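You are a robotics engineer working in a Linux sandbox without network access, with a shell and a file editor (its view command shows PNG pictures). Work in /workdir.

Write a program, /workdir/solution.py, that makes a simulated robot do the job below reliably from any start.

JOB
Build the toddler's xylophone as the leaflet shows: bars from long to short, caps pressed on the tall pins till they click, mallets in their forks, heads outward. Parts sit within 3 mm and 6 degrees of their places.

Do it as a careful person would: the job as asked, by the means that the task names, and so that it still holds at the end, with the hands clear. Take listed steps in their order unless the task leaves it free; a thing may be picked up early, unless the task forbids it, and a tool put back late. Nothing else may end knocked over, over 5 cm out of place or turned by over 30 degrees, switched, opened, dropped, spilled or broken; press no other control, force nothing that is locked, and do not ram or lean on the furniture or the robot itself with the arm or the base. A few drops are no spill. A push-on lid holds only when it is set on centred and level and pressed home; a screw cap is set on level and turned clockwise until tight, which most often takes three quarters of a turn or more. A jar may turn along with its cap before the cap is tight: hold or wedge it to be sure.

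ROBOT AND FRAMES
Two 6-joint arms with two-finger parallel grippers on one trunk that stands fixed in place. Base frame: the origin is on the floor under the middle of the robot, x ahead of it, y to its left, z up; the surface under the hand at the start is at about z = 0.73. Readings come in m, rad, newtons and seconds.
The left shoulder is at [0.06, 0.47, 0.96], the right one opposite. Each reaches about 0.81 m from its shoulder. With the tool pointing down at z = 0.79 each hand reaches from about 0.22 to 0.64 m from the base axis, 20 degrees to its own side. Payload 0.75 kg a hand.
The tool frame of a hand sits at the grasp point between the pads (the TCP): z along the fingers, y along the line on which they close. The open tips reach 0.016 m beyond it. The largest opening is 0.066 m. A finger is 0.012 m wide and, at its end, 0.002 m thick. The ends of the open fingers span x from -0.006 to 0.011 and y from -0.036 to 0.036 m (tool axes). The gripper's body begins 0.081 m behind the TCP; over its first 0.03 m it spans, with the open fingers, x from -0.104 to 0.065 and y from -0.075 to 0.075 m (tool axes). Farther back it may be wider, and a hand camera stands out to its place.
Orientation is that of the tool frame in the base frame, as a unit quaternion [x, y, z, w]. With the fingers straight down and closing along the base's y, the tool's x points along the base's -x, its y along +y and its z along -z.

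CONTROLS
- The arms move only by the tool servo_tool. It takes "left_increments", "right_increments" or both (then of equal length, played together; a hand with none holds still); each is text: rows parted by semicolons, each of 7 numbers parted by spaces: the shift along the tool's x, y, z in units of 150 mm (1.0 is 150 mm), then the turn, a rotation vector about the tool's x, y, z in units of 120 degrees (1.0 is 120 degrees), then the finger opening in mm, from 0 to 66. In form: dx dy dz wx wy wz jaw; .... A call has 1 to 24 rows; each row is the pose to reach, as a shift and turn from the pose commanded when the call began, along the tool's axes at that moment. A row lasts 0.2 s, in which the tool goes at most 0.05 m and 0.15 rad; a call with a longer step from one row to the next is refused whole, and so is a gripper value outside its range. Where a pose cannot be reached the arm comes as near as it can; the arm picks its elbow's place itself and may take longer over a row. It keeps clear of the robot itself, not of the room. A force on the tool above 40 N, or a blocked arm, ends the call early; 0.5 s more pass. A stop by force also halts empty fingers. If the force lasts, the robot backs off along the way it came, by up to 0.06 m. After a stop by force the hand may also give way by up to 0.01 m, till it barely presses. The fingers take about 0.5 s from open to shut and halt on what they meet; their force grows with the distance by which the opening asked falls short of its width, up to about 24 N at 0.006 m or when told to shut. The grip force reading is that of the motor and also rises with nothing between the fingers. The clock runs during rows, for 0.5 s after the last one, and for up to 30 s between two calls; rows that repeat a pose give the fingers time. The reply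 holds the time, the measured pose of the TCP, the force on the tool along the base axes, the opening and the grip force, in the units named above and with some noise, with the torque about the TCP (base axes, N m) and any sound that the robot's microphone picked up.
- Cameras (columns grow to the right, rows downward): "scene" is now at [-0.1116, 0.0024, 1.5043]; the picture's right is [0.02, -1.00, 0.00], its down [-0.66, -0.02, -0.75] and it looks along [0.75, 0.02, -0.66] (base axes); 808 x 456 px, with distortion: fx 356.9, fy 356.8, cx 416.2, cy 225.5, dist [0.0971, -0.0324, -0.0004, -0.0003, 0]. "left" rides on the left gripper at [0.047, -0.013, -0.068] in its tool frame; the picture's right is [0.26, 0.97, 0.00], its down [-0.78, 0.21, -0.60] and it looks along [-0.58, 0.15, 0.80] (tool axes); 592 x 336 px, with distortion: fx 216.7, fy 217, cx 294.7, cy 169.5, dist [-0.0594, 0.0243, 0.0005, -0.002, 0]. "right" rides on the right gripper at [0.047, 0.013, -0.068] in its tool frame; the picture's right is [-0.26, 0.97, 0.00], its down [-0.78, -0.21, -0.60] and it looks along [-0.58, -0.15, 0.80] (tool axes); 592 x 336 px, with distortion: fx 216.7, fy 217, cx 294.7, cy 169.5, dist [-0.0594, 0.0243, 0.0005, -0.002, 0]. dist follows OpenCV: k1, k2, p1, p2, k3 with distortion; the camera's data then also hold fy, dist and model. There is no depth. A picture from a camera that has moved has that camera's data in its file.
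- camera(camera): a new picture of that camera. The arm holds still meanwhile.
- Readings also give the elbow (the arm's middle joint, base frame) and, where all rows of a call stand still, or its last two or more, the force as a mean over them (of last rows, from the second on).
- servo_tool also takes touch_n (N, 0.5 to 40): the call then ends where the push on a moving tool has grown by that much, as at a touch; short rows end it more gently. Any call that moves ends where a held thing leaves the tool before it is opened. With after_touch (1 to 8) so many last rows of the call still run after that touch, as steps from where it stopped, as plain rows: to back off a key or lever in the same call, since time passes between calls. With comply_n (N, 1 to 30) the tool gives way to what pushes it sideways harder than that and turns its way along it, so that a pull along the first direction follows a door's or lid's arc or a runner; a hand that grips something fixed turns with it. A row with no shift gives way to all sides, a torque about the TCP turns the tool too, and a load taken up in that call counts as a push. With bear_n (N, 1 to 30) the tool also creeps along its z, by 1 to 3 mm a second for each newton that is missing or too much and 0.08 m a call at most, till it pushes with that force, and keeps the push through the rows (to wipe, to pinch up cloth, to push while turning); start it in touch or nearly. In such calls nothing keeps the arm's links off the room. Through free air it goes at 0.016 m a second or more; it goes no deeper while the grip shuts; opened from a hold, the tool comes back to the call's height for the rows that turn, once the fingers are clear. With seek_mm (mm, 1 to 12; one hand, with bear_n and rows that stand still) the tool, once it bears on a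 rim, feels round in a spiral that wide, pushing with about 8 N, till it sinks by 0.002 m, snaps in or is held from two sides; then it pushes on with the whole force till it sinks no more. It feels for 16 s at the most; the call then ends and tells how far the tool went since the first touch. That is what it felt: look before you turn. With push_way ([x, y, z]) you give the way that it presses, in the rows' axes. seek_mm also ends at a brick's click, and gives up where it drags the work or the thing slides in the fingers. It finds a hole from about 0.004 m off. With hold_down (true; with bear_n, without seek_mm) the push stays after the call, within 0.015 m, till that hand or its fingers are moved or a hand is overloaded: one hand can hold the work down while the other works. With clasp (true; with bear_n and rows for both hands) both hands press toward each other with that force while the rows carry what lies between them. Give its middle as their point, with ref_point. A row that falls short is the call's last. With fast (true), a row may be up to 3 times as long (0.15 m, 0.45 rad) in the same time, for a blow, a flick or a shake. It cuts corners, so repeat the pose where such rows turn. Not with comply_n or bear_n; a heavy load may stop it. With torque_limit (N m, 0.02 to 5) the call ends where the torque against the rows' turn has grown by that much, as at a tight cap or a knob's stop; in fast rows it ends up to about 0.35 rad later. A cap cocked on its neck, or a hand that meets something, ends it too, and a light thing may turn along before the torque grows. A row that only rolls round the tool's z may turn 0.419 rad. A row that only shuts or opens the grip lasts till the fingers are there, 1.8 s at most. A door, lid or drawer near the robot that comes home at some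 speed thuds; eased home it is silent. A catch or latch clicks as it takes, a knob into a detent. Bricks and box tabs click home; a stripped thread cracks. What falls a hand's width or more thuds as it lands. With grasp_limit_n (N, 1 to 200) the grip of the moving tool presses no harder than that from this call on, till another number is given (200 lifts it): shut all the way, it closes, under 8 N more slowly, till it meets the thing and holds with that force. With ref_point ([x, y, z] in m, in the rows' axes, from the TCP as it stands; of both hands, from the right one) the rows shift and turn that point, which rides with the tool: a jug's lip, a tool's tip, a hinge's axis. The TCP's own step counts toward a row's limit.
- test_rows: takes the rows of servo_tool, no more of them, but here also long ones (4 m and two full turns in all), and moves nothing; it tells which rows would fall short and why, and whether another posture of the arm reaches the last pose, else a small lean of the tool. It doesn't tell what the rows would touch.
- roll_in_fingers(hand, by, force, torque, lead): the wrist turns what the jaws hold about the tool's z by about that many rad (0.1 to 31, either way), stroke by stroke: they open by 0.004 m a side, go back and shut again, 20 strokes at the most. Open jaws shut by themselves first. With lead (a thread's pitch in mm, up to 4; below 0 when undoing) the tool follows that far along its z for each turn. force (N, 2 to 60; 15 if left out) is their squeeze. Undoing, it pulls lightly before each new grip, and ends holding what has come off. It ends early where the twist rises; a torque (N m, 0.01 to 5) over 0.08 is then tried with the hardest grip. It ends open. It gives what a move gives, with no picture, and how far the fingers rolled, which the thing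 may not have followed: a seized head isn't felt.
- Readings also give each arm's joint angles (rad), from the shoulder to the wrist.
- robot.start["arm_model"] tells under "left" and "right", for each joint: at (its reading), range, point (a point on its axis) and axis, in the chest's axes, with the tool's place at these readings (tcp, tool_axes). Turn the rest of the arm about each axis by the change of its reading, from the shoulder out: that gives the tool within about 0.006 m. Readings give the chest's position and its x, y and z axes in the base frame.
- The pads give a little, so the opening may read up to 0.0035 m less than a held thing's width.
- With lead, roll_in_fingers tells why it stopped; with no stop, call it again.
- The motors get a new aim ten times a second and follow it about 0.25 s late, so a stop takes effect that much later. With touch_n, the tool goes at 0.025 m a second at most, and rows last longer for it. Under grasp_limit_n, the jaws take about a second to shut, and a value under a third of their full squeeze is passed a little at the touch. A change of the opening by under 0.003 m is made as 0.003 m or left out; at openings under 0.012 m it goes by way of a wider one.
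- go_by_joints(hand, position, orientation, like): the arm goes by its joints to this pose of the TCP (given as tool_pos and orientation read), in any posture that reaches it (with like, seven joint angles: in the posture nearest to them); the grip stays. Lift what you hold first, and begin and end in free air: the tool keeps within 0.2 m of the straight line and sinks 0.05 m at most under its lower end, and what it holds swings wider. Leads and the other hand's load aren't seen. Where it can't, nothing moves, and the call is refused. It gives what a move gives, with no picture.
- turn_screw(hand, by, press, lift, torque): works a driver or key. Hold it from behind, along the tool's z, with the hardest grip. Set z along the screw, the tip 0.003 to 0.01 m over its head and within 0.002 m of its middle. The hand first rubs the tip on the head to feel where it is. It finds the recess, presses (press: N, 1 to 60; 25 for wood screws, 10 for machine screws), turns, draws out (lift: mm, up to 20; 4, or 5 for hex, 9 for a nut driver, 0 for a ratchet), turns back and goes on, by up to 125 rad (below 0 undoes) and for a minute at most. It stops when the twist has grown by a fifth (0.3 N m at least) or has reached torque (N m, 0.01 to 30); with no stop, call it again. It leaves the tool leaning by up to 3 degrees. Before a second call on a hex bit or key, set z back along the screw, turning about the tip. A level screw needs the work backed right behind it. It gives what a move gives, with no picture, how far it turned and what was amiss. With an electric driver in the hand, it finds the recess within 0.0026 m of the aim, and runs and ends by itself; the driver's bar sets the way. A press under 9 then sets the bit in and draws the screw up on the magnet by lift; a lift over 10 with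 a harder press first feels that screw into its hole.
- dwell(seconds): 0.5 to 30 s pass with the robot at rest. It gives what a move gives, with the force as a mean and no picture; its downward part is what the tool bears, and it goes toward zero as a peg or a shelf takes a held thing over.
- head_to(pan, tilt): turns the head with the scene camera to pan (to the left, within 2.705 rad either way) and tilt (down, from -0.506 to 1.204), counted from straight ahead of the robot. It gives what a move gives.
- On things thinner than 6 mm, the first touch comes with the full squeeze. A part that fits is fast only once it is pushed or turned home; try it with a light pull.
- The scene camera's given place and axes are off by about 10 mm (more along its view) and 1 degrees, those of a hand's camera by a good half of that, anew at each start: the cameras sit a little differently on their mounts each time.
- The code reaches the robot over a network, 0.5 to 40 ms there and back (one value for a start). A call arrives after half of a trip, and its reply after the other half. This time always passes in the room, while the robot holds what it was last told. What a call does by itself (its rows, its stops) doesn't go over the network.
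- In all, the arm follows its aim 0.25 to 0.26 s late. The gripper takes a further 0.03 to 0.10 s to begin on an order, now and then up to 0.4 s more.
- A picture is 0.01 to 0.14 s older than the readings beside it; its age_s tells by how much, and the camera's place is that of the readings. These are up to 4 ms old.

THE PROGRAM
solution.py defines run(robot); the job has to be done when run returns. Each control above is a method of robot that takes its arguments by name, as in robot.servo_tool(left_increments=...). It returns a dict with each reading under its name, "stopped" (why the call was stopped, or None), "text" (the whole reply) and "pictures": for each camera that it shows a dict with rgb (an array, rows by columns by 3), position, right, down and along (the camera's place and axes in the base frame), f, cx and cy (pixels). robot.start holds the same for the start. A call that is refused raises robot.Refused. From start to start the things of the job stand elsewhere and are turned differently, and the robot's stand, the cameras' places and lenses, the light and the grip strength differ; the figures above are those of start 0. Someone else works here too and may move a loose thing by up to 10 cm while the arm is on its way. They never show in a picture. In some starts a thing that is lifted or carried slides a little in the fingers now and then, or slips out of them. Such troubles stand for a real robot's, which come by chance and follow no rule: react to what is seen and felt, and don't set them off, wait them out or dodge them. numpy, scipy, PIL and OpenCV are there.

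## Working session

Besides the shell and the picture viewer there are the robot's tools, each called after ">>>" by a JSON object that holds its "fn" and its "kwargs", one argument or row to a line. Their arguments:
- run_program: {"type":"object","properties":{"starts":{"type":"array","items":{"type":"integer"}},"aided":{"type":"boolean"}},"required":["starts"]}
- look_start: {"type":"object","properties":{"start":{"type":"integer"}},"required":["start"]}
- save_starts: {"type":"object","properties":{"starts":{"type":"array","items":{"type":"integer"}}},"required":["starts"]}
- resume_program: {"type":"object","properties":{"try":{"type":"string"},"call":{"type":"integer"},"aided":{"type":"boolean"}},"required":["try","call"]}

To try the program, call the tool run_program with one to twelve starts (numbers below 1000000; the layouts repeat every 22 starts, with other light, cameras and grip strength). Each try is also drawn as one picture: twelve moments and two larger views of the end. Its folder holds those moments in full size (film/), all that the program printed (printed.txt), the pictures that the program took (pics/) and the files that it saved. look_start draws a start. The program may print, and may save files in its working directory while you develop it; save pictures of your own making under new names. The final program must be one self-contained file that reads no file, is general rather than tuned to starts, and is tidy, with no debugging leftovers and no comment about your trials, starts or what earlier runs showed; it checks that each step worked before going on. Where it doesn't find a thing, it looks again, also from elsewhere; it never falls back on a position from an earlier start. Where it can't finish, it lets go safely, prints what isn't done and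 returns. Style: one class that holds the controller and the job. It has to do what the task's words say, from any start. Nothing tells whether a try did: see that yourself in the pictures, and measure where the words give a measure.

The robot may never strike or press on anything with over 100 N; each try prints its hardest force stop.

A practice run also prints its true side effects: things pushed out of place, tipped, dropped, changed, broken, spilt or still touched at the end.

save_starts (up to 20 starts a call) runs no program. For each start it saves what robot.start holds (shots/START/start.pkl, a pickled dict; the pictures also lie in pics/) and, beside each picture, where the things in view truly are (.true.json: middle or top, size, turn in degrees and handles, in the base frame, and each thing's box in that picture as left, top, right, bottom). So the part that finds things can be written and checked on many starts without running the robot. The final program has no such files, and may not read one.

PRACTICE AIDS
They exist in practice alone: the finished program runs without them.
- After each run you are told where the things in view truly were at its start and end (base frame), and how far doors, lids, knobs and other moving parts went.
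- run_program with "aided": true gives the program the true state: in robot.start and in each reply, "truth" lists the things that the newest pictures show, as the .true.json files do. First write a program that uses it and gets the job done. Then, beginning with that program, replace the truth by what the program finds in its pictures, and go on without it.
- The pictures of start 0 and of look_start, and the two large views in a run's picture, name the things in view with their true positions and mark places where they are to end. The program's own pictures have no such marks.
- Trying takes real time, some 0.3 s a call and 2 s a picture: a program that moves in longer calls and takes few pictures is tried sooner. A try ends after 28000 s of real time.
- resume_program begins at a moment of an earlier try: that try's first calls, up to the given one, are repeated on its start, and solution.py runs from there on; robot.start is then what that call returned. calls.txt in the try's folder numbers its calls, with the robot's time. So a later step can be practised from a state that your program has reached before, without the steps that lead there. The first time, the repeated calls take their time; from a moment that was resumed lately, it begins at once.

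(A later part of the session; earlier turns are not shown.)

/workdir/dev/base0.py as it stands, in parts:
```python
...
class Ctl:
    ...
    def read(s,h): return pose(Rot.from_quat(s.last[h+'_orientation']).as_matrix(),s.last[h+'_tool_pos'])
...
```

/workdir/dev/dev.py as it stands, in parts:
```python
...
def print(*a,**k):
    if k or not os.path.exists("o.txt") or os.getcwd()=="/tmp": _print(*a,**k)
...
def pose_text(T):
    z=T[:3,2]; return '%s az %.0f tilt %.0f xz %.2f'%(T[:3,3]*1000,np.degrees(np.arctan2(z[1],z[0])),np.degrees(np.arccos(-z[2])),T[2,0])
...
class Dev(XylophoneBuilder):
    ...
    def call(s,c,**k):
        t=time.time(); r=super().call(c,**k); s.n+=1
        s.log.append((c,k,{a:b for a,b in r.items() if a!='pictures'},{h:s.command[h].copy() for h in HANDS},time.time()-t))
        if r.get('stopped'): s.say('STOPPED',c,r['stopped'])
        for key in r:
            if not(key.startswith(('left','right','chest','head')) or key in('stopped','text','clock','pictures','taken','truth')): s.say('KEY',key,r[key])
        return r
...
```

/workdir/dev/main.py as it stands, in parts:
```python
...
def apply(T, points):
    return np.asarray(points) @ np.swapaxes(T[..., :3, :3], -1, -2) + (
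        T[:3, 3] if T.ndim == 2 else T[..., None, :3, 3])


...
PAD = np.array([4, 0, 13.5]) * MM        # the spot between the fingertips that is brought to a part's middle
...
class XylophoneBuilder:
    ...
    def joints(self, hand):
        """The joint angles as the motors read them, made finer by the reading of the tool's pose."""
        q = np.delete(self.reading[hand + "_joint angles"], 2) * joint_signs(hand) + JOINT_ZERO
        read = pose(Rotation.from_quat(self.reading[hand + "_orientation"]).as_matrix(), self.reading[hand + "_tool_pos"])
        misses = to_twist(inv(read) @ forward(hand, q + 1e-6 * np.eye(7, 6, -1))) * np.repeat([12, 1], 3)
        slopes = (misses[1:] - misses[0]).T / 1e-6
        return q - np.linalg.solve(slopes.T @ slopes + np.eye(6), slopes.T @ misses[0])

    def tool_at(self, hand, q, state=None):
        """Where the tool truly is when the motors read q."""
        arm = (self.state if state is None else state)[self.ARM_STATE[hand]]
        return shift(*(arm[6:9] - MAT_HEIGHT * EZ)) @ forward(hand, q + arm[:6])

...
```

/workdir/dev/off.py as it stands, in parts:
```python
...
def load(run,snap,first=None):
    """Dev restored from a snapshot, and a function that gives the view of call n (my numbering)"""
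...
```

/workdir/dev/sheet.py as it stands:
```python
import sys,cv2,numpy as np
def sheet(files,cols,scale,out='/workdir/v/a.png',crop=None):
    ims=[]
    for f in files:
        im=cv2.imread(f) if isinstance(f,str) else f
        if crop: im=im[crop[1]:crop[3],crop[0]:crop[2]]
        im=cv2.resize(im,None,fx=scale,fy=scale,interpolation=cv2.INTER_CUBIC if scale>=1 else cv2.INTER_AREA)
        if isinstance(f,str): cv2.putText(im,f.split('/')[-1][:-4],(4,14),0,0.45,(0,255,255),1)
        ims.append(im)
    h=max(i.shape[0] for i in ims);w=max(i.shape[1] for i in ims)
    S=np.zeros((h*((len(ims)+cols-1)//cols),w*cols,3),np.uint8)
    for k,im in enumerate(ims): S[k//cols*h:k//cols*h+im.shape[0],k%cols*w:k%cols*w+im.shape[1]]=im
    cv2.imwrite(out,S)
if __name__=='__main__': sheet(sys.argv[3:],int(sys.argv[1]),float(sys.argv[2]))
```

```bash
cd /workdir && grep -h "verify pink" runs/021_start{4,7,12,21,5,11}/o.txt | cut -c1-100; echo; sed -n '/^595 /,/^632 /p' runs/021_start7/o.txt | cut -c1-150; ls runs/021_start7/d | tail -60 | tr '\n' ' '
```

```text
352 609   verify pink bar [0.3 1.7 0.2 0.3 1.5 0.2] 1.00 122
358 618   verify pink bar [0.1 1.4 0.7 0.1 2.2 0.8] 0.74 52
572 961   verify pink bar [0.  1.6 0.8 0.  3.3 1. ] 0.73 43
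314 532   verify pink bar [0.4 1.4 0.1 0.4 1.1 0.3] 1.00 119
320 541   verify pink bar [0.3 0.7 0.6 0.3 0.3 0.3] 0.98 60
576 986   verify pink bar [0.6 2.4 0.3 0.7 6.8 0.6] 0.74 37
276 453   verify pink bar [0.3 0.9 0.  0.3 0.9 0. ] 1.00 124
282 462   verify pink bar [0.  1.5 0.  0.1 5.3 0.3] 0.65 48
284 464   verify pink bar [0.3 0.4 0.3 0.3 0.3 0.2] 1.00 119
290 473   verify pink bar [0.1 1.3 0.1 0.  4.9 0.4] 0.64 48
292 475   verify pink bar [0.2 0.4 0.4 0.2 0.4 0.2] 1.00 107
298 484   verify pink bar [0.1 1.3 0.1 0.  5.  0.4] 0.64 49
387 665   verify pink bar [0.4 0.4 0.3 0.4 0.7 0.3] 1.00 120
393 674   verify pink bar [0.4 1.  0.2 0.5 4.7 0.5] 0.62 46
395 677   verify pink bar [0.4 0.2 0.4 0.4 0.5 0.4] 1.00 120
401 686   verify pink bar [0.5 0.3 0.1 0.5 0.6 0.1] 1.00 69
734 1237   verify pink bar [0.5 1.4 0.3 0.7 5.6 0.5] 0.61 39
344 590   verify pink bar [0.2 1.1 0.2 0.2 1.2 0.3] 1.00 123
350 599   verify pink bar [0.4 1.  0.  0.4 1.2 0.1] 0.99 74
593 997   verify pink bar [0.4 1.1 0.2 0.4 1.2 0.2] 1.00 69
656 1114   verify pink bar [0.3 1.  0.  0.3 1.2 0.1] 1.00 71
309 502   verify pink bar [0.2 0.9 0.1 0.2 0.9 0.1] 0.99 123
315 511   verify pink bar [0.3 0.8 0.6 0.3 0.8 0.5] 0.97 85
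659 1061   verify pink bar [0.1 0.6 0.3 0.1 0.9 0.1] 0.96 82
749 1250   verify pink bar [0.2 0.8 0.4 0.2 0.9 0.4] 0.95 82

498_held.jpg 505_frame.jpg 505_held.jpg 509_frame.jpg 509_held.jpg 516_frame.jpg 516_verify.jpg 518_check.jpg 522_check.jpg 527_frame.jpg 527_held.jpg 531_frame.jpg 531_held.jpg 534_frame.jpg 534_held.jpg 542_frame.jpg 542_verify.jpg 545_check.jpg 549_check.jpg 555_frame.jpg 555_held.jpg 561_frame.jpg 561_held.jpg 570_frame.jpg 570_verify.jpg 573_frame.jpg 573_verify.jpg 576_frame.jpg 576_verify.jpg 579_check.jpg 582_check.jpg 586_check.jpg 591_frame.jpg 591_held.jpg 594_frame.jpg 594_held.jpg 599_frame.jpg 599_verify.jpg 602_check.jpg 606_check.jpg 611_held.jpg 614_frame.jpg 617_held.jpg 620_frame.jpg 623_held.jpg 626_frame.jpg 636_check.jpg 640_check.jpg 645_frame.jpg 645_held.jpg 649_frame.jpg 649_held.jpg 653_frame.jpg 653_held.jpg 658_frame.jpg 658_verify.jpg 661_frame.jpg 661_verify.jpg 664_frame.jpg 664_verify.jpg 
```

```bash
cd /workdir && awk '$1>=599 && $1<=660' runs/021_start7/o.txt | cut -c1-150; python3 dev/sheet.py 2 0.75 runs/021_start7/d/{576_verify,576_frame,611_held,614_frame,645_frame,591_frame}.jpg
```

```text
599 1024   frame 599 0.88 91 [515.1 -33.3   0.1] corr [ 0.1 -0.1  0. ] sd [0.1 0.1 0.4]
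599 1024   verify mallet [0.  2.  0.7 0.6 2.  0. ] 1.00 113
599 1024 DONE the left mallet
599 1024 route mallet right final cost 2.08 [ 668.3 -207.7   19.8] az 58 tilt 41 xz 0.62 lee 0.12
602 1036   check mallet [ 674.2 -198.7   17.8   -0.1   -0.1  -89.9] d [2.2 0.6 2.7] 1.00 108
606 1043   check mallet [ 674.9 -198.5   17.3   -0.1   -0.1  -89.7] d [ 0.6  0.2 -0.6] 0.98 107
608 1047   gripped w 22.7 short -1.2 [-1.1 -0.   0.3]
609 1048 route mallet right final cost 0.01 [ 438.5 -207.8   34.4] az 80 tilt 35 xz 0.56 lee 0.31
611 1051   held d [-0.5 -0.1  1.3] [ 0.  -0.9 -0.5] 0.91 61
614 1060   frame 614 0.94 285 [515.4 -33.5   0.1] corr [-0.3  0.2 -0.2] sd [0.1 0.1 0.2]
614 1060 SETBACK the frame isn't where it was
614 1060 route mallet right final cost 0.01 [ 439.6 -208.5   35.9] az 89 tilt 35 xz 0.53 lee 0.42
617 1069   held d [-0.   0.1 -0.1] [ 0.  -1.4 -0.8] 0.94 66
620 1078   frame 620 0.95 283 [515.5 -33.7   0.1] corr [-0.1  0.2 -0.2] sd [0.1 0.1 0.2]
620 1078 SETBACK the frame isn't where it was
620 1078 route mallet right final cost 0.02 [ 438.9 -208.6   35.3] az 80 tilt 37 xz 0.59 lee 0.32
623 1087   held d [-0.2 -0.   0.5] [ 0.8  0.8 -0.6] 0.89 63
626 1096   frame 626 0.93 285 [515.7 -33.8   0.1] corr [-0.1  0.2 -0.2] sd [0.1 0.1 0.2]
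626 1096 SETBACK the frame isn't where it was
626 1096 route mallet right rest [ 500.  -340.    13.   160.1  -66.6    0.3] cost 1.01 [ 504.6 -348.4   19.7] az 123 tilt 33 xz 0.54 lee 0.34
634 1120 route mallet right final cost 0.00 [ 461.  -298.2   17.2] az -45 tilt 28 xz 0.46 lee 0.48
636 1129   check mallet [ 498.9 -339.9   15.9  158.5  -67.6    4. ] d [-3.  -0.7  2.9] 0.92 108
640 1135   check mallet [ 499.3 -339.9   15.4  159.   -67.5    2.8] d [ 0.4 -0.  -0.6] 0.93 111
642 1140   gripped w 10.2 short -0.8 [0.1 0.  2.1]
643 1141 route mallet right final cost 0.01 [ 440.9 -142.7   34.8] az -77 tilt 26 xz 0.42 lee 0.26
645 1144   held d [-1.6  0.3 -0.1] [-0.4  0.1  0.8] 0.53 24
645 1144   frame 645 0.72 76 [515.2 -33.7   0.1] corr [ 0.4 -0.3  0.1] sd [0.3 0.1 0.3]
649 1151   held d [-0.  -0.  -0.8] [ 0.1 -0.4 -0.3] 0.67 30
649 1151   frame 649 0.70 69 [515.  -33.7   0.1] corr [ 0.3 -0.2 -0. ] sd [0.2 0.1 0.3]
649 1151   lined [-1.   0.3 20.  -0.3  0.3 19.1] 0.7
653 1159   held d [ 0.  -0.1 -0.1] [ 0.1 -0.5 -0.1] 0.62 28
653 1159   frame 653 0.68 61 [514.9 -33.7   0.1] corr [ 0.1 -0.2 -0.1] sd [0.2 0.1 0.3]
653 1159   lined [-0.2 -0.  17.5 -0.3 -0.  16.9] 0.4
658 1166   frame 658 0.71 80 [515.  -33.7   0.1] corr [ 0.1 -0.3 -1. ] sd [0.2 0.1 0.2]
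658 1166   verify mallet [0.2 0.9 1.3 0.  0.9 0.3] 0.89 117
658 1166 DONE the right mallet
658 1166 REVIEW
```

View /workdir/v/a.png

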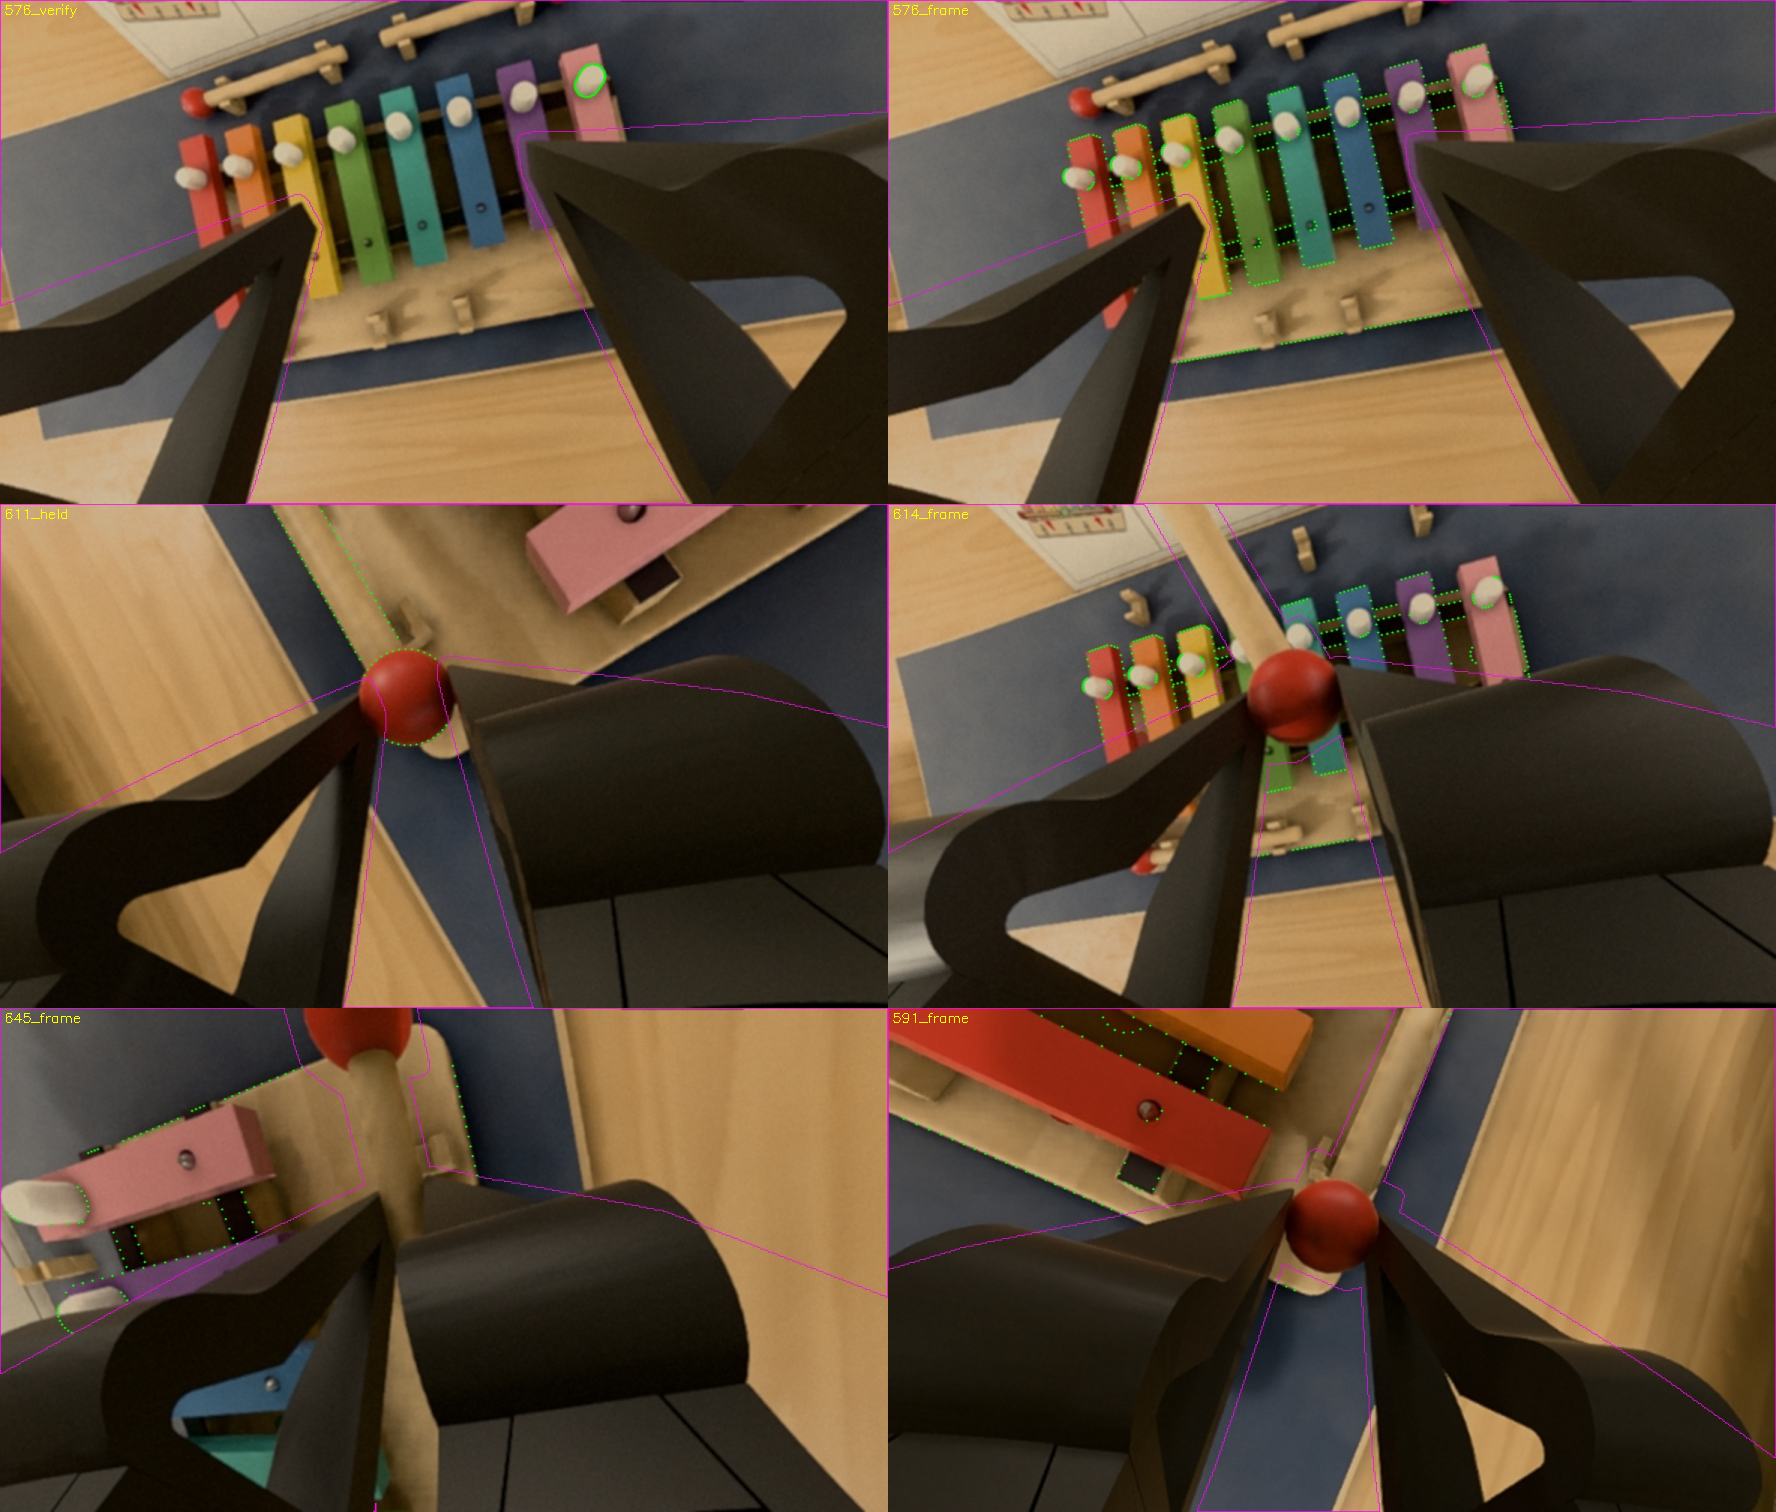

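```bash
cd /workdir && for s in 2 4 5 7 11 12 21; do echo "== $s"; awk '/route mallet/{f=1} f' runs/021_start$s/o.txt | grep "route mallet\|lined\|verify mallet\|gripped" | cut -c1-110 | head -16; done; sed -n '/^53[0-9] /,/^562 /p' runs/021_start2/o.txt | cut -c1-140
```

```text
== 2
572 952 route mallet left final cost 4.90 [676.3 188.9  19.9] az -61 tilt 42 xz 0.54 lee 0.05
579 962   gripped w 24.0 short 0.7 [ 1.3  0.  -0.6]
580 964 route mallet left final cost 0.03 [456.8 187.8  36.1] az -73 tilt 38 xz 0.57 lee 0.26
589 980   lined [ 0.3 -0.1 18.1  0.4 -0.1 18.1] 0.1
593 987   verify mallet [0.6 0.3 0.6 0.4 0.3 0.6] 1.00 95
593 987 route mallet right final cost 3.51 [ 673.1 -160.6   20.4] az 57 tilt 43 xz 0.61 lee 0.04
601 1006   gripped w 23.8 short -0.5 [-1.3 -0.  -0.5]
602 1007 route mallet right final cost 0.01 [ 460.8 -161.4   34.9] az 87 tilt 35 xz 0.57 lee 0.42
608 1018   lined [ 1.1  0.  22.7  1.2  0.1 19.8] 1.7
611 1023   lined [ 0.6 -0.1 20.1  0.5 -0.1 18.9] 0.7
615 1028   verify mallet [0.3 1.7 0.  0.3 1.7 0.3] 0.80 76
618 1036   verify mallet [0.3 1.  1.3 0.3 1.  0.6] 0.99 86
621 1041   verify mallet [0.1 2.9 0.6 0.  2.9 0.4] 0.87 96
623 1043   verify mallet [0.1 1.4 2.  0.1 1.4 2. ] 0.99 137
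626 1048   verify mallet [0.3 1.  1.4 0.3 1.  0.7] 0.99 86
629 1052   verify mallet [0.2 2.9 0.4 0.1 2.9 0.3] 0.86 96
== 4
575 966 route mallet left final cost 4.85 [669.  138.9  19.7] az -56 tilt 44 xz 0.57 lee 0.03
585 984   gripped w 23.9 short -0.3 [ 0.3  0.  -0.2]
586 986 route mallet left final cost 0.10 [436.8 139.2  35.3] az -76 tilt 37 xz 0.59 lee 0.21
593 998   lined [-0.3 -0.4 18.5 -0.2 -0.4 17.7] 0.5
597 1004   verify mallet [0.2 0.3 1.2 0.5 0.3 0.4] 0.96 92
597 1004 route mallet right final cost 2.14 [ 667.5 -208.8   19.1] az 58 tilt 41 xz 0.62 lee 0.12
606 1024   gripped w 23.2 short -0.1 [-0.7  0.   1.1]
607 1026 route mallet right final cost 0.01 [ 436.3 -208.7   34. ] az 80 tilt 35 xz 0.56 lee 0.30
612 1038 route mallet right final cost 0.01 [ 436.9 -209.4   35.1] az 80 tilt 35 xz 0.56 lee 0.29
618 1056 route mallet right final cost 0.01 [ 437.3 -209.5   35.1] az 79 tilt 35 xz 0.56 lee 0.29
624 1074 route mallet right rest [ 500.  -340.    13.   -46.5 -172.5  -10.1] cost 1.04 [ 493.8 -333.5   18.7] 
631 1091 route mallet right final cost 0.04 [ 547.8 -364.4   16.8] az -30 tilt 27 xz 0.46 lee 0.28
639 1108   gripped w 10.6 short -1.8 [-1.   0.   1.6]
640 1110 route mallet right final cost 0.41 [ 440. -149.   34.] az 90 tilt 30 xz 0.50 lee 0.39
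651 1136 route mallet right final cost 0.00 [ 439.6 -148.5   35.9] az 90 tilt 30 xz 0.50 lee 0.39
659 1155 route mallet right final cost 0.00 [ 439.7 -148.4   36.8] az 90 tilt 31 xz 0.52 lee 0.39
== 5
596 1002 route mallet left final cost 5.17 [674.8 140.3  19.7] az -56 tilt 44 xz 0.57 lee 0.01
606 1021   gripped w 24.0 short -0.1 [1.1 0.  0.4]
607 1022 route mallet left final cost 0.15 [442.7 139.3  35.2] az -76 tilt 37 xz 0.59 lee 0.24
616 1039   lined [-0.9  0.6 19.2 -0.8  0.6 17.9] 0.7
623 1053   lined [ 0.1 -0.8 19.   0.2 -0.8 17.9] 0.7
627 1059   verify mallet [0.2 0.9 0.4 0.3 0.9 0.4] 1.00 90
627 1059 route mallet right final cost 2.74 [ 674.6 -205.8   18.1] az 58 tilt 41 xz 0.63 lee 0.09
638 1083   gripped w 22.9 short -0.6 [-1.2  0.   1.8]
639 1085 route mallet right final cost 0.02 [ 441.7 -207.1   32.9] az 72 tilt 36 xz 0.59 lee 0.25
645 1094   lined [-0.2 -0.1 19.2  0.  -0.1 19.5] 0.2
649 1100   verify mallet [0.6 2.  0.8 0.5 2.  0. ] 0.89 91
653 1109   verify mallet [0.7 1.7 1.5 0.7 1.7 1.1] 0.96 136
656 1114   verify mallet [0.1 2.4 1.9 0.1 2.4 0.9] 0.96 80
== 7
579 991 route mallet left final cost 5.59 [671.  141.3  18. ] az -61 tilt 48 xz 0.68 lee 0.01
588 1008   gripped w 23.7 short -0.3 [0.9 0.  1.1]
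589 1010 route mallet left final cost 0.13 [439.  139.4  33.8] az -78 tilt 42 xz 0.67 lee 0.28
594 1017   lined [ 0.1 -0.5 16.7  0.  -0.5 17.6] 0.5
599 1024   verify mallet [0.  2.  0.7 0.6 2.  0. ] 1.00 113
599 1024 route mallet right final cost 2.08 [ 668.3 -207.7   19.8] az 58 tilt 41 xz 0.62 lee 0.12
608 1047   gripped w 22.7 short -1.2 [-1.1 -0.   0.3]
609 1048 route mallet right final cost 0.01 [ 438.5 -207.8   34.4] az 80 tilt 35 xz 0.56 lee 0.31
614 1060 route mallet right final cost 0.01 [ 439.6 -208.5   35.9] az 89 tilt 35 xz 0.53 lee 0.42
620 1078 route mallet right final cost 0.02 [ 438.9 -208.6   35.3] az 80 tilt 37 xz 0.59 lee 0.32
626 1096 route mallet right rest [ 500.  -340.    13.   160.1  -66.6    0.3] cost 1.01 [ 504.6 -348.4   19.7] 
634 1120 route mallet right final cost 0.00 [ 461.  -298.2   17.2] az -45 tilt 28 xz 0.46 lee 0.48
642 1140   gripped w 10.2 short -0.8 [0.1 0.  2.1]
643 1141 route mallet right final cost 0.01 [ 440.9 -142.7   34.8] az -77 tilt 26 xz 0.42 lee 0.26
649 1151   lined [-1.   0.3 20.  -0.3  0.3 19.1] 0.7
653 1159   lined [-0.2 -0.  17.5 -0.3 -0.  16.9] 0.4
== 11
659 1061 route mallet left final cost 3.26 [663.4 192.3  16.8] az -66 tilt 44 xz 0.69 lee 0.07
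667 1077   gripped w 23.1 short 0.1 [-0.3 -0.  -0.1]
668 1078 route mallet left final cost 0.05 [430.4 191.7  34.3] az -79 tilt 40 xz 0.64 lee 0.30
676 1093   lined [-0.8 -0.1 16.9 -0.1 -0.1 17.3] 0.5
681 1099   verify mallet [0.1 1.6 0.1 0.5 1.6 0.1] 0.91 101
681 1099 route mallet right final cost 2.96 [ 663.8 -154.8   18.3] az 58 tilt 41 xz 0.63 lee 0.06
692 1124   gripped w 23.0 short -1.5 [-1.4  0.   0.7]
693 1125 route mallet right final cost 0.04 [ 430.8 -156.7   33.9] az 80 tilt 35 xz 0.56 lee 0.22
703 1146 route mallet right final cost 0.09 [ 430.3 -158.    34.8] az 78 tilt 37 xz 0.60 lee 0.20
709 1164 route mallet right final cost 0.07 [ 430.2 -158.2   34.4] az 78 tilt 41 xz 0.64 lee 0.23
717 1186 route mallet right rest [ 280.  -340.     4.   125.6  125.3    9.5] cost 1.22 [ 283.1 -330.3    9. ] 
724 1205 route mallet right final cost 0.10 [ 281.4 -391.2    7.8] az -90 tilt 27 xz 0.46 lee 0.43
731 1219   gripped w 10.9 short -0.9 [2.1 0.  2.1]
732 1221 route mallet right final cost 0.00 [433.1 -93.6  35.1] az 90 tilt 30 xz 0.50 lee 0.34
737 1230   lined [-0.5  0.6 15.4  0.2  0.6 16.8] 0.9
743 1237   verify mallet [0.1 1.2 0.1 0.2 1.2 0.1] 0.89 83
== 12
566 884 route mallet left final cost 3.73 [675.  139.5  21.3] az -56 tilt 44 xz 0.57 lee 0.01
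574 899   gripped w 23.8 short -1.3 [-1.1  0.   0.3]
575 901 route mallet left final cost 0.04 [442.4 138.4  34. ] az -76 tilt 37 xz 0.59 lee 0.23
581 911   lined [-0.  -0.1 17.4  0.1 -0.1 16.6] 0.5
585 916   verify mallet [0.4 0.6 0.1 0.  0.6 0.5] 0.98 88
585 916 route mallet right final cost 2.50 [ 674.9 -208.7   18.5] az 58 tilt 41 xz 0.62 lee 0.09
595 939   gripped w 23.0 short -3.0 [-2.8  0.   1.4]
596 940 route mallet right final cost 0.02 [ 442.  -210.8   32.2] az 72 tilt 36 xz 0.59 lee 0.26
606 961 route mallet right final cost 0.05 [ 442.3 -211.2   32.1] az 72 tilt 40 xz 0.64 lee 0.30
612 980 route mallet right final cost 0.05 [ 442.5 -211.3   32. ] az 72 tilt 40 xz 0.65 lee 0.30
618 998 route mallet right rest [ 500.  -340.    13.   -45.9 -171.4   -1.1] cost 1.29 [ 493.7 -332.3   15.6] a
625 1017 route mallet right final cost 0.04 [ 545.6 -368.3   16.8] az -30 tilt 27 xz 0.46 lee 0.31
633 1035   gripped w 10.8 short -0.2 [-1.6  0.  -0.6]
634 1037 route mallet right final cost 0.27 [ 445.7 -151.8   35.7] az 90 tilt 30 xz 0.50 lee 0.45
643 1058 route mallet right final cost 0.47 [ 445.2 -151.4   34.9] az 90 tilt 29 xz 0.49 lee 0.45
649 1074 route mallet right final cost 0.00 [ 445.4 -151.    36.6] az 90 tilt 30 xz 0.50 lee 0.45
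== 21
734 1237 route mallet left final cost 3.97 [666.1 147.3  19.8] az -57 tilt 43 xz 0.61 lee 0.06
743 1256   gripped w 23.6 short -0.3 [ 2.4 -0.   0.7]
744 1257 route mallet left final cost 1.66 [429.8 141.2  35.7] az -69 tilt 38 xz 0.60 lee 0.06
750 1267   lined [-0.7  0.9 19.4 -0.4  0.9 19.1] 0.3
752 1270   lined [-0.2 -0.2 17.7  0.2 -0.2 17.5] 0.3
756 1276   verify mallet [0.1 1.2 0.5 0.  1.2 0.4] 1.00 102
756 1276 route mallet right final cost 2.87 [ 669.3 -198.9   17.9] az 59 tilt 41 xz 0.63 lee 0.09
764 1295   gripped w 22.9 short 0.5 [-0.9  0.  -0.9]
765 1297 route mallet right final cost 0.01 [ 436.1 -205.3   35.8] az 90 tilt 34 xz 0.52 lee 0.45
770 1308 route mallet right final cost 0.02 [ 436.3 -206.1   36.3] az 89 tilt 37 xz 0.56 lee 0.46
776 1326 route mallet right final cost 0.03 [ 436.2 -206.1   36.1] az 89 tilt 37 xz 0.56 lee 0.46
782 1345 route mallet right rest [ 500.  -340.    13.   160.1  -66.6    0.3] cost 1.02 [ 505.  -349.    19.5] 
790 1368 route mallet right final cost 0.00 [ 461.8 -298.8   17.2] az -45 tilt 28 xz 0.46 lee 0.50
798 1389   gripped w 10.5 short -1.8 [-0.6  0.   1.7]
799 1390 route mallet right final cost 0.01 [ 436.7 -138.4   34.8] az -76 tilt 26 xz 0.42 lee 0.25
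805 1400   lined [-0.5  0.5 18.2 -0.1  0.5 17.6] 0.5
533 886   held d [ 0.3  0.1 -0.6] [-0.3  1.  -0.3] 1.00 26
533 886   frame 533 0.83 298 [534.3  15.7   0.7] corr [ 0.1 -0.2 -0. ] sd [0.1 0.1 0.1]
533 886   lined [ 0.4 -0.2 11.8] 1.1
534 888 entered [ 0.3 -0.4  5.3]
536 890 press 12 [-4.3, -2.5, 14.5] 0.3601870361471249
537 892 press 18 [-8.7, -4.6, 22.1] 0.4303815877898104
538 893 press 24 [-7.6, -5.1, 25.5] 0.35721763163467507
539 894 press 30 [-6.4, -5.3, 29.4] 0.38678235909968967
542 898 STOPPED servo_tool stopped in row 2 (right hand): the force on the tool passed its limit at 40 N (the readings are from after the st
542 898 KEY stops so far 1, the hardest at 40 N
542 898 KEY stopped in row 2 (right hand) the force on the tool passed its limit at 40 N (the readings are from after the stop); the command
542 898 SETBACK a move was cut short: stopped in row 2 (right hand): the force on the tool passed its limit at 40 N (the readings are from a
543 900 KEY stops so far 1, the hardest at 40 N
544 900 KEY stops so far 1, the hardest at 40 N
545 906 KEY stops so far 1, the hardest at 40 N
546 907 KEY stops so far 1, the hardest at 40 N
547 907   frame 547 0.87 447 [534.8  15.    0.7] corr [-0.1  0.1 -0.1] sd [0.1 0.1 0.1]
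547 907   verify cap [0.1 0.1 0.8] 0.91 53
548 912 KEY stops so far 1, the hardest at 40 N
549 914 KEY stops so far 1, the hardest at 40 N
550 914   frame 550 0.83 264 [534.7  15.3   0.7] corr [ 0.  -0.3 -0.2] sd [0.1 0.1 0.1]
551 916 KEY stops so far 1, the hardest at 40 N
552 916   frame 552 0.78 218 [534.7  15.4   0.7] corr [-0.  -0.1  0.2] sd [0.1 0.1 0.1]
553 919 KEY stops so far 1, the hardest at 40 N
554 920 KEY stops so far 1, the hardest at 40 N
555 922 KEY stops so far 1, the hardest at 40 N
556 922 KEY stops so far 1, the hardest at 40 N
557 924 KEY heard snap
557 924 KEY stops so far 1, the hardest at 40 N
557 924 press 18 [-0.6, 0.2, 20.2] 1.435833256756669
558 925 KEY stops so far 1, the hardest at 40 N
559 927 KEY stops so far 1, the hardest at 40 N
560 932 KEY stops so far 1, the hardest at 40 N
561 933 KEY stops so far 1, the hardest at 40 N
562 933   frame 562 0.90 445 [534.7  15.1   0.7] corr [ 0.   0.1 -0.3] sd [0.1 0.1 0.1]
```

```bash
cd /workdir && sed -i "s/key in('stopped','text','clock','pictures','taken','truth'))/key.startswith('stop') or key in('text','clock','pictures','taken','truth'))/" dev/dev.py; cat > dev/calls.py <<'E'
exec(open('/workdir/dev/off.py').read())
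run,h,a,b=sys.argv[1],sys.argv[2],int(sys.argv[3]),int(sys.argv[4])
snap=max((f for f in glob.glob(run+'/s/*.pkl') if int(f[:-4].split('_')[-1])<=a),key=lambda f:int(f[:-4].split('_')[-1]))
s,view=load(run,snap)
for n in range(a,b+1):
    l=s.L[n-s.n0-1]
    if 'left_tool_pos' in l[2]:
        s.reading=r=l[2]; T=s.tool_at(h,s.joints(h)); nx=s.L[min(n-s.n0,len(s.L)-1)][3][h]
        print(n,l[0][:5],len(l[1].get(h+'_increments','').split(';')),'PAD',apply(T,PAD)*1e3,pose_text(T)[-26:],'F',np.array(r[h+'_contact_force']),'w %.1f'%(r[h+'_grip_width']*1e3),'lead',np.degrees(nx-s.joints(h)),r.get('heard',''))
E
grep -n "route cap" runs/021_start2/o.txt | tail -3; python3 dev/calls.py runs/021_start2 right 530 545; python3 dev/sheet.py 2 0.75 runs/021_start2/d/{533_held,547_verify}.jpg
```

```text
354:493 814 route cap right final cost 0.24 [594.  -96.1  62.2] az 16 tilt 30 xz 0.50 lee 0.24
370:515 853 route cap right final cost 2.37 [ 676.5 -481.4   11.9] az -64 tilt 40 xz -0.64 lee 0.06
374:524 869 route cap right final cost 0.50 [ 594.4 -150.    58.8] az 61 tilt 50 xz 0.77 lee 0.27
530 servo 9 PAD [ 599.7 -137.    62.2] 7.8] az 61 tilt 50 xz 0.76 F [-3.  -0.8  1.3] w 14.6 lead [-0.4 -0.6 -1.   0.5  0.  -0.6] 
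531 servo 9 PAD [ 599.8 -136.7   62.3] 7.9] az 61 tilt 50 xz 0.77 F [-3.3 -1.5  1.4] w 14.6 lead [-0.3 -0.6 -1.   0.3 -0.2 -0.2] 
532 servo 9 PAD [ 600.7 -136.8   63.1] 8.7] az 61 tilt 50 xz 0.77 F [-3.  -1.4  0.5] w 14.6 lead [-0.3 -0.6 -0.8  0.7 -0.2 -0.7] 
534 servo 6 PAD [ 600.7 -137.    56.7] 2.3] az 61 tilt 50 xz 0.77 F [-3.6 -0.3  2.3] w 14.6 lead [-0.3 -0.4 -0.9  0.7 -0.3 -0.7] 
535 servo 3 PAD [ 600.7 -137.    52.7] 8.2] az 61 tilt 50 xz 0.77 F [-2.9 -1.2  3.5] w 14.6 lead [-0.3 -0.5 -1.   0.4 -0.1 -0.3] 
536 servo 4 PAD [ 600.9 -136.8   52.3] 7.8] az 61 tilt 50 xz 0.77 F [-4.3 -2.5 14.5] w 14.6 lead [-0.3  1.  -0.  -0.9 -0.5  0.1] 
537 servo 4 PAD [ 601.1 -136.7   52.2] 7.7] az 61 tilt 51 xz 0.77 F [-8.7 -4.6 22.1] w 14.6 lead [-0.3  1.7  0.5 -1.2 -0.7  0.6] 
538 servo 4 PAD [ 601.5 -136.7   52.3] 7.8] az 61 tilt 51 xz 0.77 F [-7.6 -5.1 25.5] w 14.6 lead [-0.3  2.5  1.  -1.4 -0.7  0.3] 
539 servo 4 PAD [ 601.6 -136.7   52.3] 7.7] az 61 tilt 51 xz 0.78 F [-6.4 -5.3 29.4] w 14.6 lead [-0.3  3.3  1.3 -2.1 -0.9  0.5] 
540 servo 4 PAD [ 601.9 -136.4   52.5] 7.9] az 61 tilt 51 xz 0.78 F [-8.6 -3.5  6.2] w 14.6 lead [-0.3 -0.5 -0.9  0.  -0.3  0.4] 
541 servo 1 PAD [ 601.8 -136.3   52.6] 8. ] az 61 tilt 51 xz 0.78 F [-0.4 -1.1  2.1] w 24.6 lead [-0.3 -0.5 -0.9  0.1 -0.3  0.4] 
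542 servo 6 PAD [ 602.5 -136.6   55.3] 0.7] az 61 tilt 51 xz 0.78 F [-1.3 -0.3  0.1] w 24.6 lead [0. 0. 0. 0. 0. 0.] 
543 servo 5 PAD [ 605.3 -134.1   95.9] 1. ] az 61 tilt 52 xz 0.79 F [ 3.8  1.4 -1.8] w 24.6 lead [-0.  -1.   0.1 -1.2  0.   1.3] 
544 go_by 1 PAD [ 603.5 -135.2   93. ] 8.2] az 61 tilt 52 xz 0.78 F [0.6 0.6 0.6] w 24.6 lead [-0.  -1.1 -0.  -0.  -0.1  0.4] 
545 servo 24 PAD [ 572.4 -148.1  131.7] 0.8] az 16 tilt 33 xz 0.54 F [ 0.7 -0.6 -1.2] w 65.6 lead [ 0.2 -2.  -1.2 -0.1  0.  -0.7] 
```

View /workdir/v/a.png

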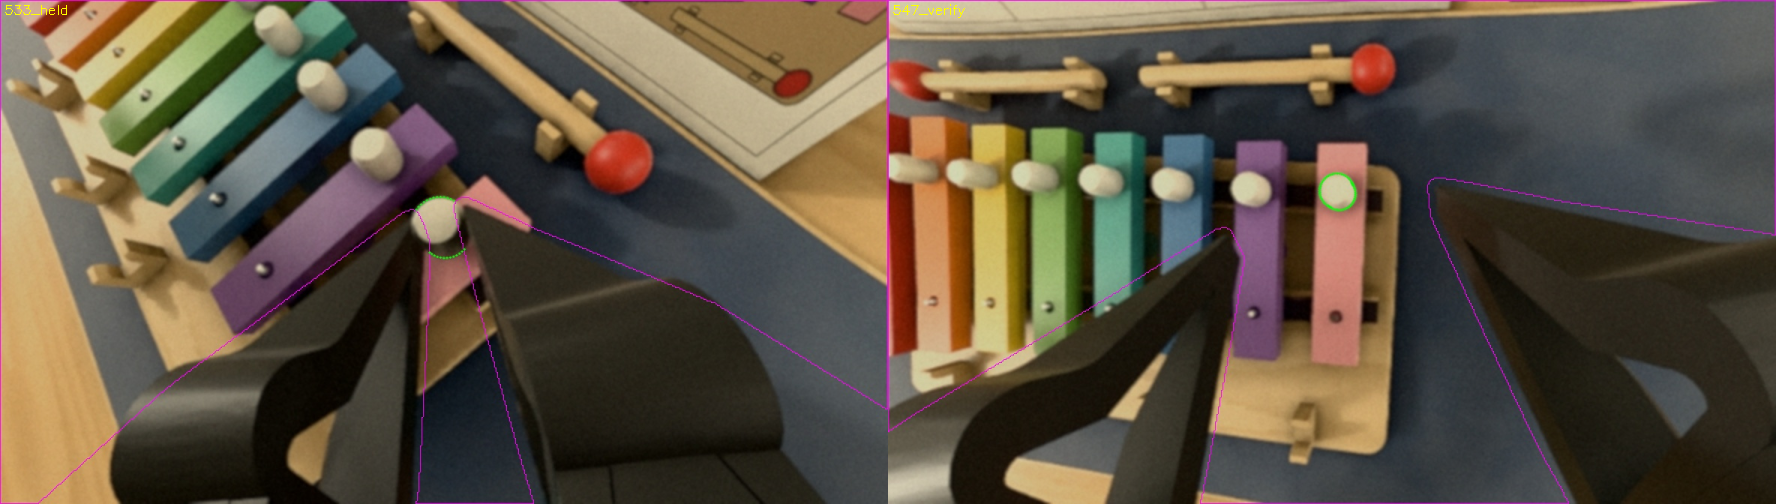

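```bash
cd /workdir && awk '$1>=39 && $1<=130' runs/021_start1/o.txt | grep -v "KEY\|  frame" | cut -c1-150; ls runs/021_start1/d | head -30 | tr '\n' ' '
```

```text
39 58 found red bar [ 728.5 -331.2    3.2    5.2    9.    60. ] 0.95 162
39 58 found orange bar [589.3 206.2   5.3   0.1  -0.1 177.5] 0.99 145
39 58 found yellow bar [544.9 366.7   4.9  -0.   -0.1  86.9] 0.98 155
39 58 found green bar [ 461.2 -372.9    6.2   -0.    -0.    13.7] 1.00 156
39 58 found teal bar [ 592.6 -264.     6.7    0.    -0.     2.4] 1.00 150
39 58 found blue bar [413.6 351.4   2.    0.   -0.1   9.4] 0.97 141
39 58 found purple bar [ 620.2 -508.3    2.1    4.8   -6.2  102.7] 0.99 116
39 58 found pink bar [662.8 272.1   2.6   0.2  -0.2 175.8] 0.98 135
39 58 found cap [468.7 181.6   7.   -0.1   0.    0. ] 1.00 58
39 58 found cap [577.6 246.2   7.   -0.   -0.    0. ] 1.00 58
39 58 found cap [695.8 365.3   7.   -0.   -0.    0. ] 1.00 58
39 58 found cap [394.2 243.8   7.   -0.    0.   -0. ] 1.00 58
39 58 found cap [ 503.1 -297.4    7.    -0.    -0.    -0. ] 1.00 58
39 58 found cap [ 389.  -278.1    7.    -0.     0.    -0. ] 1.00 58
39 58 found cap [ 412.7 -243.8    7.    -0.    -0.    -0. ] 1.00 58
39 58 found cap [ 366.2 -376.1   -2.     0.     0.    -0. ] 1.00 58
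39 58 found mallet [672.8 136.6  15.3  -0.1   0.1  90.4] 0.94 154
39 58 found mallet [ 673.  -194.3   14.7   -0.2   -0.2  -89.9] 0.93 152
39 58 route red bar right rest [280.  120.   -3.5   0.   -0.  105. ] cost 5.83 [ 710.3 -361.6   15.4] az 48 tilt 35 xz 0.57 lee 0.08
42 78   check red bar [ 730.4 -329.9    4.9    6.     9.2   60.7] d [1.9 1.4 1.7] 0.99 148
45 82   check red bar [ 730.8 -330.2    5.3    4.8    8.8   60.9] d [ 0.5 -0.3  0.5] 0.96 126
47 85   gripped w 23.2 short -2.6 [-2.  -0.   1.4]
51 97   held d [1.  0.5 0.8] [0.2 3.1 1.8] 0.92 80
59 108 route red bar right rest [ 280.   -60.    -3.5   -0.     0.  -105. ] cost 1.89 [ 335.9 -371.8    9.1] az -140 tilt 25 xz 0.42 lee 0.64
62 113   check red bar None
62 113 SETBACK the red bar isn't as it was
70 128 found red bar [ 350.6 -366.     9.5   89.     5.7   14.6] 0.96 140
72 133   check red bar [ 350.7 -367.    10.6   89.6    5.6   15.7] d [ 0.1 -1.   1. ] 0.84 113
72 133 SETBACK no hand can take the red bar there
74 137   check red bar [ 345.6 -367.6   16.5   88.4    4.7   16.3] d [-5.1 -0.6  6. ] 0.95 131
74 137 route red bar right rest [ 280.   -60.    -3.5   -0.     0.  -105. ] cost 12.37 [ 330.  -383.8   18.1] az 73 tilt 55 xz -0.70 lee 0.40
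76 142   check red bar [ 361.1 -360.8   10.2    5.4   -4.3   12.4] d [15.5  6.8 -6.4] 0.74 87
76 142 SETBACK the red bar isn't as it was
77 144 route red bar right rest [ 280.  -120.    -3.5   -0.    -0.   -90. ] cost 1.61 [ 354.8 -363.2   21.6] az 180 tilt 21 xz 0.34 lee 0.67
79 147   check red bar None
79 147 SETBACK the red bar isn't as it was
81 151 found red bar [ 347.1 -364.2    9.5   89.1    4.3   15.9] 0.85 144
84 161   check red bar [ 348.7 -366.6    9.6   91.8    3.4   17.8] d [ 1.6 -2.5  0.1] 1.00 170
84 161 SETBACK no hand can take the red bar there
86 164   check red bar [ 349.6 -366.8    9.1   88.5    3.7   16.5] d [ 0.9 -0.2 -0.5] 0.84 139
86 164 SETBACK no hand can take the red bar there
89 173   check red bar [ 348.3 -364.2    9.1   89.1    5.6   15. ] d [-1.3  2.6  0. ] 0.95 161
89 173 SETBACK no hand can take the red bar there
91 177   check red bar [ 347.8 -364.7    8.6   88.7    5.2   15.2] d [-0.5 -0.5 -0.5] 0.87 141
91 177 SETBACK no hand can take the red bar there
93 181   check red bar [ 347.2 -364.6    7.5   88.5    4.8   15.3] d [-0.6  0.1 -1.1] 0.88 134
93 181 SETBACK no hand can take the red bar there
95 185   check red bar [ 344.4 -364.9    5.    88.3    3.2   16.4] d [-2.8 -0.3 -2.5] 0.79 117
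95 185 SETBACK no hand can take the red bar there
98 194   check red bar [ 349.3 -367.     8.9   88.     3.5   16.8] d [ 4.9 -2.   3.9] 0.90 148
98 194 SETBACK no hand can take the red bar there
101 202   check red bar [ 348.3 -364.1    9.1   89.1    5.8   14.8] d [-1.   2.9  0.3] 0.95 159
101 202 SETBACK no hand can take the red bar there
104 211   check red bar [ 349.7 -367.1    9.    87.9    4.3   16. ] d [ 1.5 -3.  -0.1] 0.93 153
104 211 SETBACK no hand can take the red bar there
106 216   check red bar [ 350.1 -367.3   10.8   89.4    4.8   16.6] d [ 0.3 -0.2  1.8] 0.82 109
106 216 SETBACK no hand can take the red bar there
108 220   check red bar [ 346.  -367.7   16.    88.4    4.7   16.3] d [-4.1 -0.4  5.1] 0.93 128
108 220 route red bar right rest [ 280.  -120.    -3.5   -0.    -0.   -90. ] cost 13.91 [ 331.2 -383.    17.6] az 70 tilt 51 xz -0.64 lee 0.37
110 225   check red bar [ 349.6 -366.1   10.6   91.3    4.3   13.6] d [ 3.7  1.6 -5.3] 0.75 94
116 236   check red bar [ 349.5 -364.4    9.1   88.5    6.4   13.6] d [-0.2  1.6 -1.6] 1.00 88
119 242 STOPPED servo_tool stopped in row 2 (right hand): the force on the tool passed its limit at 43 N (the readings are from after the stop); the c
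119 242 SETBACK a move was cut short: stopped in row 2 (right hand): the force on the tool passed its limit at 43 N (the readings are from after the s
123 250   check red bar [ 350.7 -367.6    9.5   89.8    5.7   16.4] d [ 1.2 -3.2  0.4] 0.84 112
123 250 SETBACK no hand can take the red bar there
126 258   check red bar [ 348.  -364.8    9.4   89.1    5.3   15.5] d [-2.7  2.8 -0.1] 0.92 154
126 258 SETBACK no hand can take the red bar there
129 267   check red bar [ 349.1 -367.8    8.9   87.4    3.7   17.1] d [ 1.1 -3.  -0.4] 0.99 163
129 267 SETBACK no hand can take the red bar there
129 267 FAILED the red bar
129 267 route orange bar left final cost 0.03 [584.1 206.4  16.6] az -2 tilt 30 xz 0.50 lee 0.23
042_check.jpg 045_check.jpg 051_held.jpg 062_check.jpg 072_check.jpg 074_check.jpg 076_check.jpg 079_check.jpg 084_check.jpg 086_check.jpg 089_check.jpg 091_check.jpg 093_check.jpg 095_check.jpg 098_check.jpg 101_check.jpg 104_check.jpg 106_check.jpg 108_check.jpg 110_check.jpg 116_check.jpg 123_check.jpg 126_check.jpg 129_check.jpg 132_check.jpg 136_check.jpg 141_frame.jpg 141_held.jpg 145_frame.jpg 145_held.jpg 
```

```bash
cd /workdir && awk '$1>=47 && $1<=59' runs/021_start1/o.txt | cut -c1-150; python3 dev/calls.py runs/021_start1 right 46 61;python3 dev/calls.py runs/021_start1 right 116 120; python3 dev/sheet.py 2 0.6 runs/021_start1/d/{045_check,051_held,062_check,084_check,116_check,123_check}.jpg
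```

```text
47 85   gripped w 23.2 short -2.6 [-2.  -0.   1.4]
51 97   held d [1.  0.5 0.8] [0.2 3.1 1.8] 0.92 80
59 108 route red bar right rest [ 280.   -60.    -3.5   -0.     0.  -105. ] cost 1.89 [ 335.9 -371.8    9.1] az -140 tilt 25 xz 0.42 lee 0.64
46 servo 8 PAD [ 718.  -353.5    6.2] 5. ] az 50 tilt 35 xz 0.57 F [-5.9  0.   5. ] w 39.1 lead [-0.2 -0.5 -0.5  0.3 -0.4 -0.3] 
47 servo 1 PAD [ 718.6 -352.1    6.4] 5.2] az 50 tilt 35 xz 0.57 F [-6.7 -0.1  3.8] w 23.2 lead [-0.3 -0.7 -0.1  0.1 -0.6 -0.2] 
48 servo 5 PAD [ 716.1 -353.4   28.7] 7.6] az 51 tilt 34 xz 0.56 F [ 6.9 -0.2 -2.3] w 23.2 lead [-0.2 -2.7  0.2  0.2 -0.2  0.1] 
49 servo 24 PAD [ 413.  -362.9  127.1] 6] az -31 tilt 25 xz -0.07 F [2.  0.9 0. ] w 23.2 lead [ 0.1 -1.6  0.3 -0.3 -0.1 -0.4] 
50 servo 18 PAD [ 314.7 -412.4   89.6] .8] az -19 tilt 43 xz 0.68 F [-1.2 -0.7  0.5] w 23.2 lead [ -2.8  22.4  -2.6 -31.5   3.   35. ] 
52 servo 10 PAD [ 321.7 -359.3   81.8] 9.8] az -1 tilt 39 xz 0.63 F [0.6 0.6 1.2] w 23.2 lead [ -2.4  24.2  -2.1 -35.5  10.9  37.8] 
53 servo 24 PAD [ 321.2 -361.2   80.7] 8.7] az -2 tilt 39 xz 0.63 F [ 0.  -0.9  0.4] w 23.2 lead [ -2.3  35.9  -1.9 -36.1  16.   60.4] 
54 servo 24 PAD [ 321.1 -361.3   80.6] 8.7] az -2 tilt 39 xz 0.62 F [-0.2 -0.2 -0.9] w 23.2 lead [ -2.3  48.2  -3.1 -36.1  23.3  74.8] 
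55 servo 10 PAD [ 321.  -361.3   80.5] 8.5] az -2 tilt 39 xz 0.62 F [0.4 0.6 0. ] w 23.2 lead [ -2.3  53.2  -4.  -36.1  26.3  79. ] 
56 servo 3 PAD [ 321.  -361.4   80.5] 8.5] az -2 tilt 39 xz 0.62 F [ 0.4 -0.1  0. ] w 23.2 lead [ -2.3  54.2  -3.9 -36.1  26.6  81.2] 
57 servo 3 PAD [ 320.9 -361.4   80.4] 8.5] az -2 tilt 39 xz 0.62 F [-0.7  0.1 -0.1] w 23.2 lead [ -2.3  55.1  -3.8 -36.1  26.9  83.4] 
58 servo 1 PAD [ 321.4 -361.1   80.5] 8.5] az -2 tilt 39 xz 0.63 F [ 0.3 -0.5  1.9] w 33.1 lead [ -2.3  55.   -3.8 -35.5  26.8  82.8] 
59 servo 12 PAD [ 307.8 -236.6  270.8] 8.4] az 18 tilt 41 xz 0.62 F [-0.1 -0.2 -1.9] w 33.1 lead [-18.4  11.8  23.9 -42.9 -18.   71.1] 
60 go_by 1 PAD [ 335.7 -363.3  127.9] 5.5] az -3 tilt 41 xz 0.66 F [ 1.5  1.3 -1. ] w 33.1 lead [-0.2 -0.1  0.  -0.1 -0.   0.1] 
61 servo 14 PAD [ 340.9 -375.7   58.7] 1] az -143 tilt 26 xz 0.44 F [-2.5 -1.   0.4] w 33.1 lead [-0.3 -0.5 -0.7  0.1 -0.   0.1] 
117 servo 16 PAD [ 338.2 -374.9    8.6] .2] az 69 tilt 54 xz -0.65 F [-7.8 -5.4 23.8] w 44.8 lead [ 0.5  0.9 -0.8  1.  -0.8 -0.6] 
118 servo 2 PAD [ 338.4 -375.1    8.6] .1] az 69 tilt 54 xz -0.65 F [-13.4  -9.1  32.9] w 44.6 lead [ 0.8  1.3 -1.   1.3 -1.2 -0.7] 
119 servo 2 PAD [ 337.4 -374.8    9.2] .6] az 69 tilt 55 xz -0.65 F [-2.6 -1.7  6.3] w 45.8 lead [0. 0. 0. 0. 0. 0.] 
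120 servo 5 PAD [ 334.8 -372.7   42.3] .6] az 71 tilt 55 xz -0.66 F [ 0.7 -0.2 -2.4] w 47.0 lead [-0.  -0.4  0.3 -0.4  0.6  0.5] 
```

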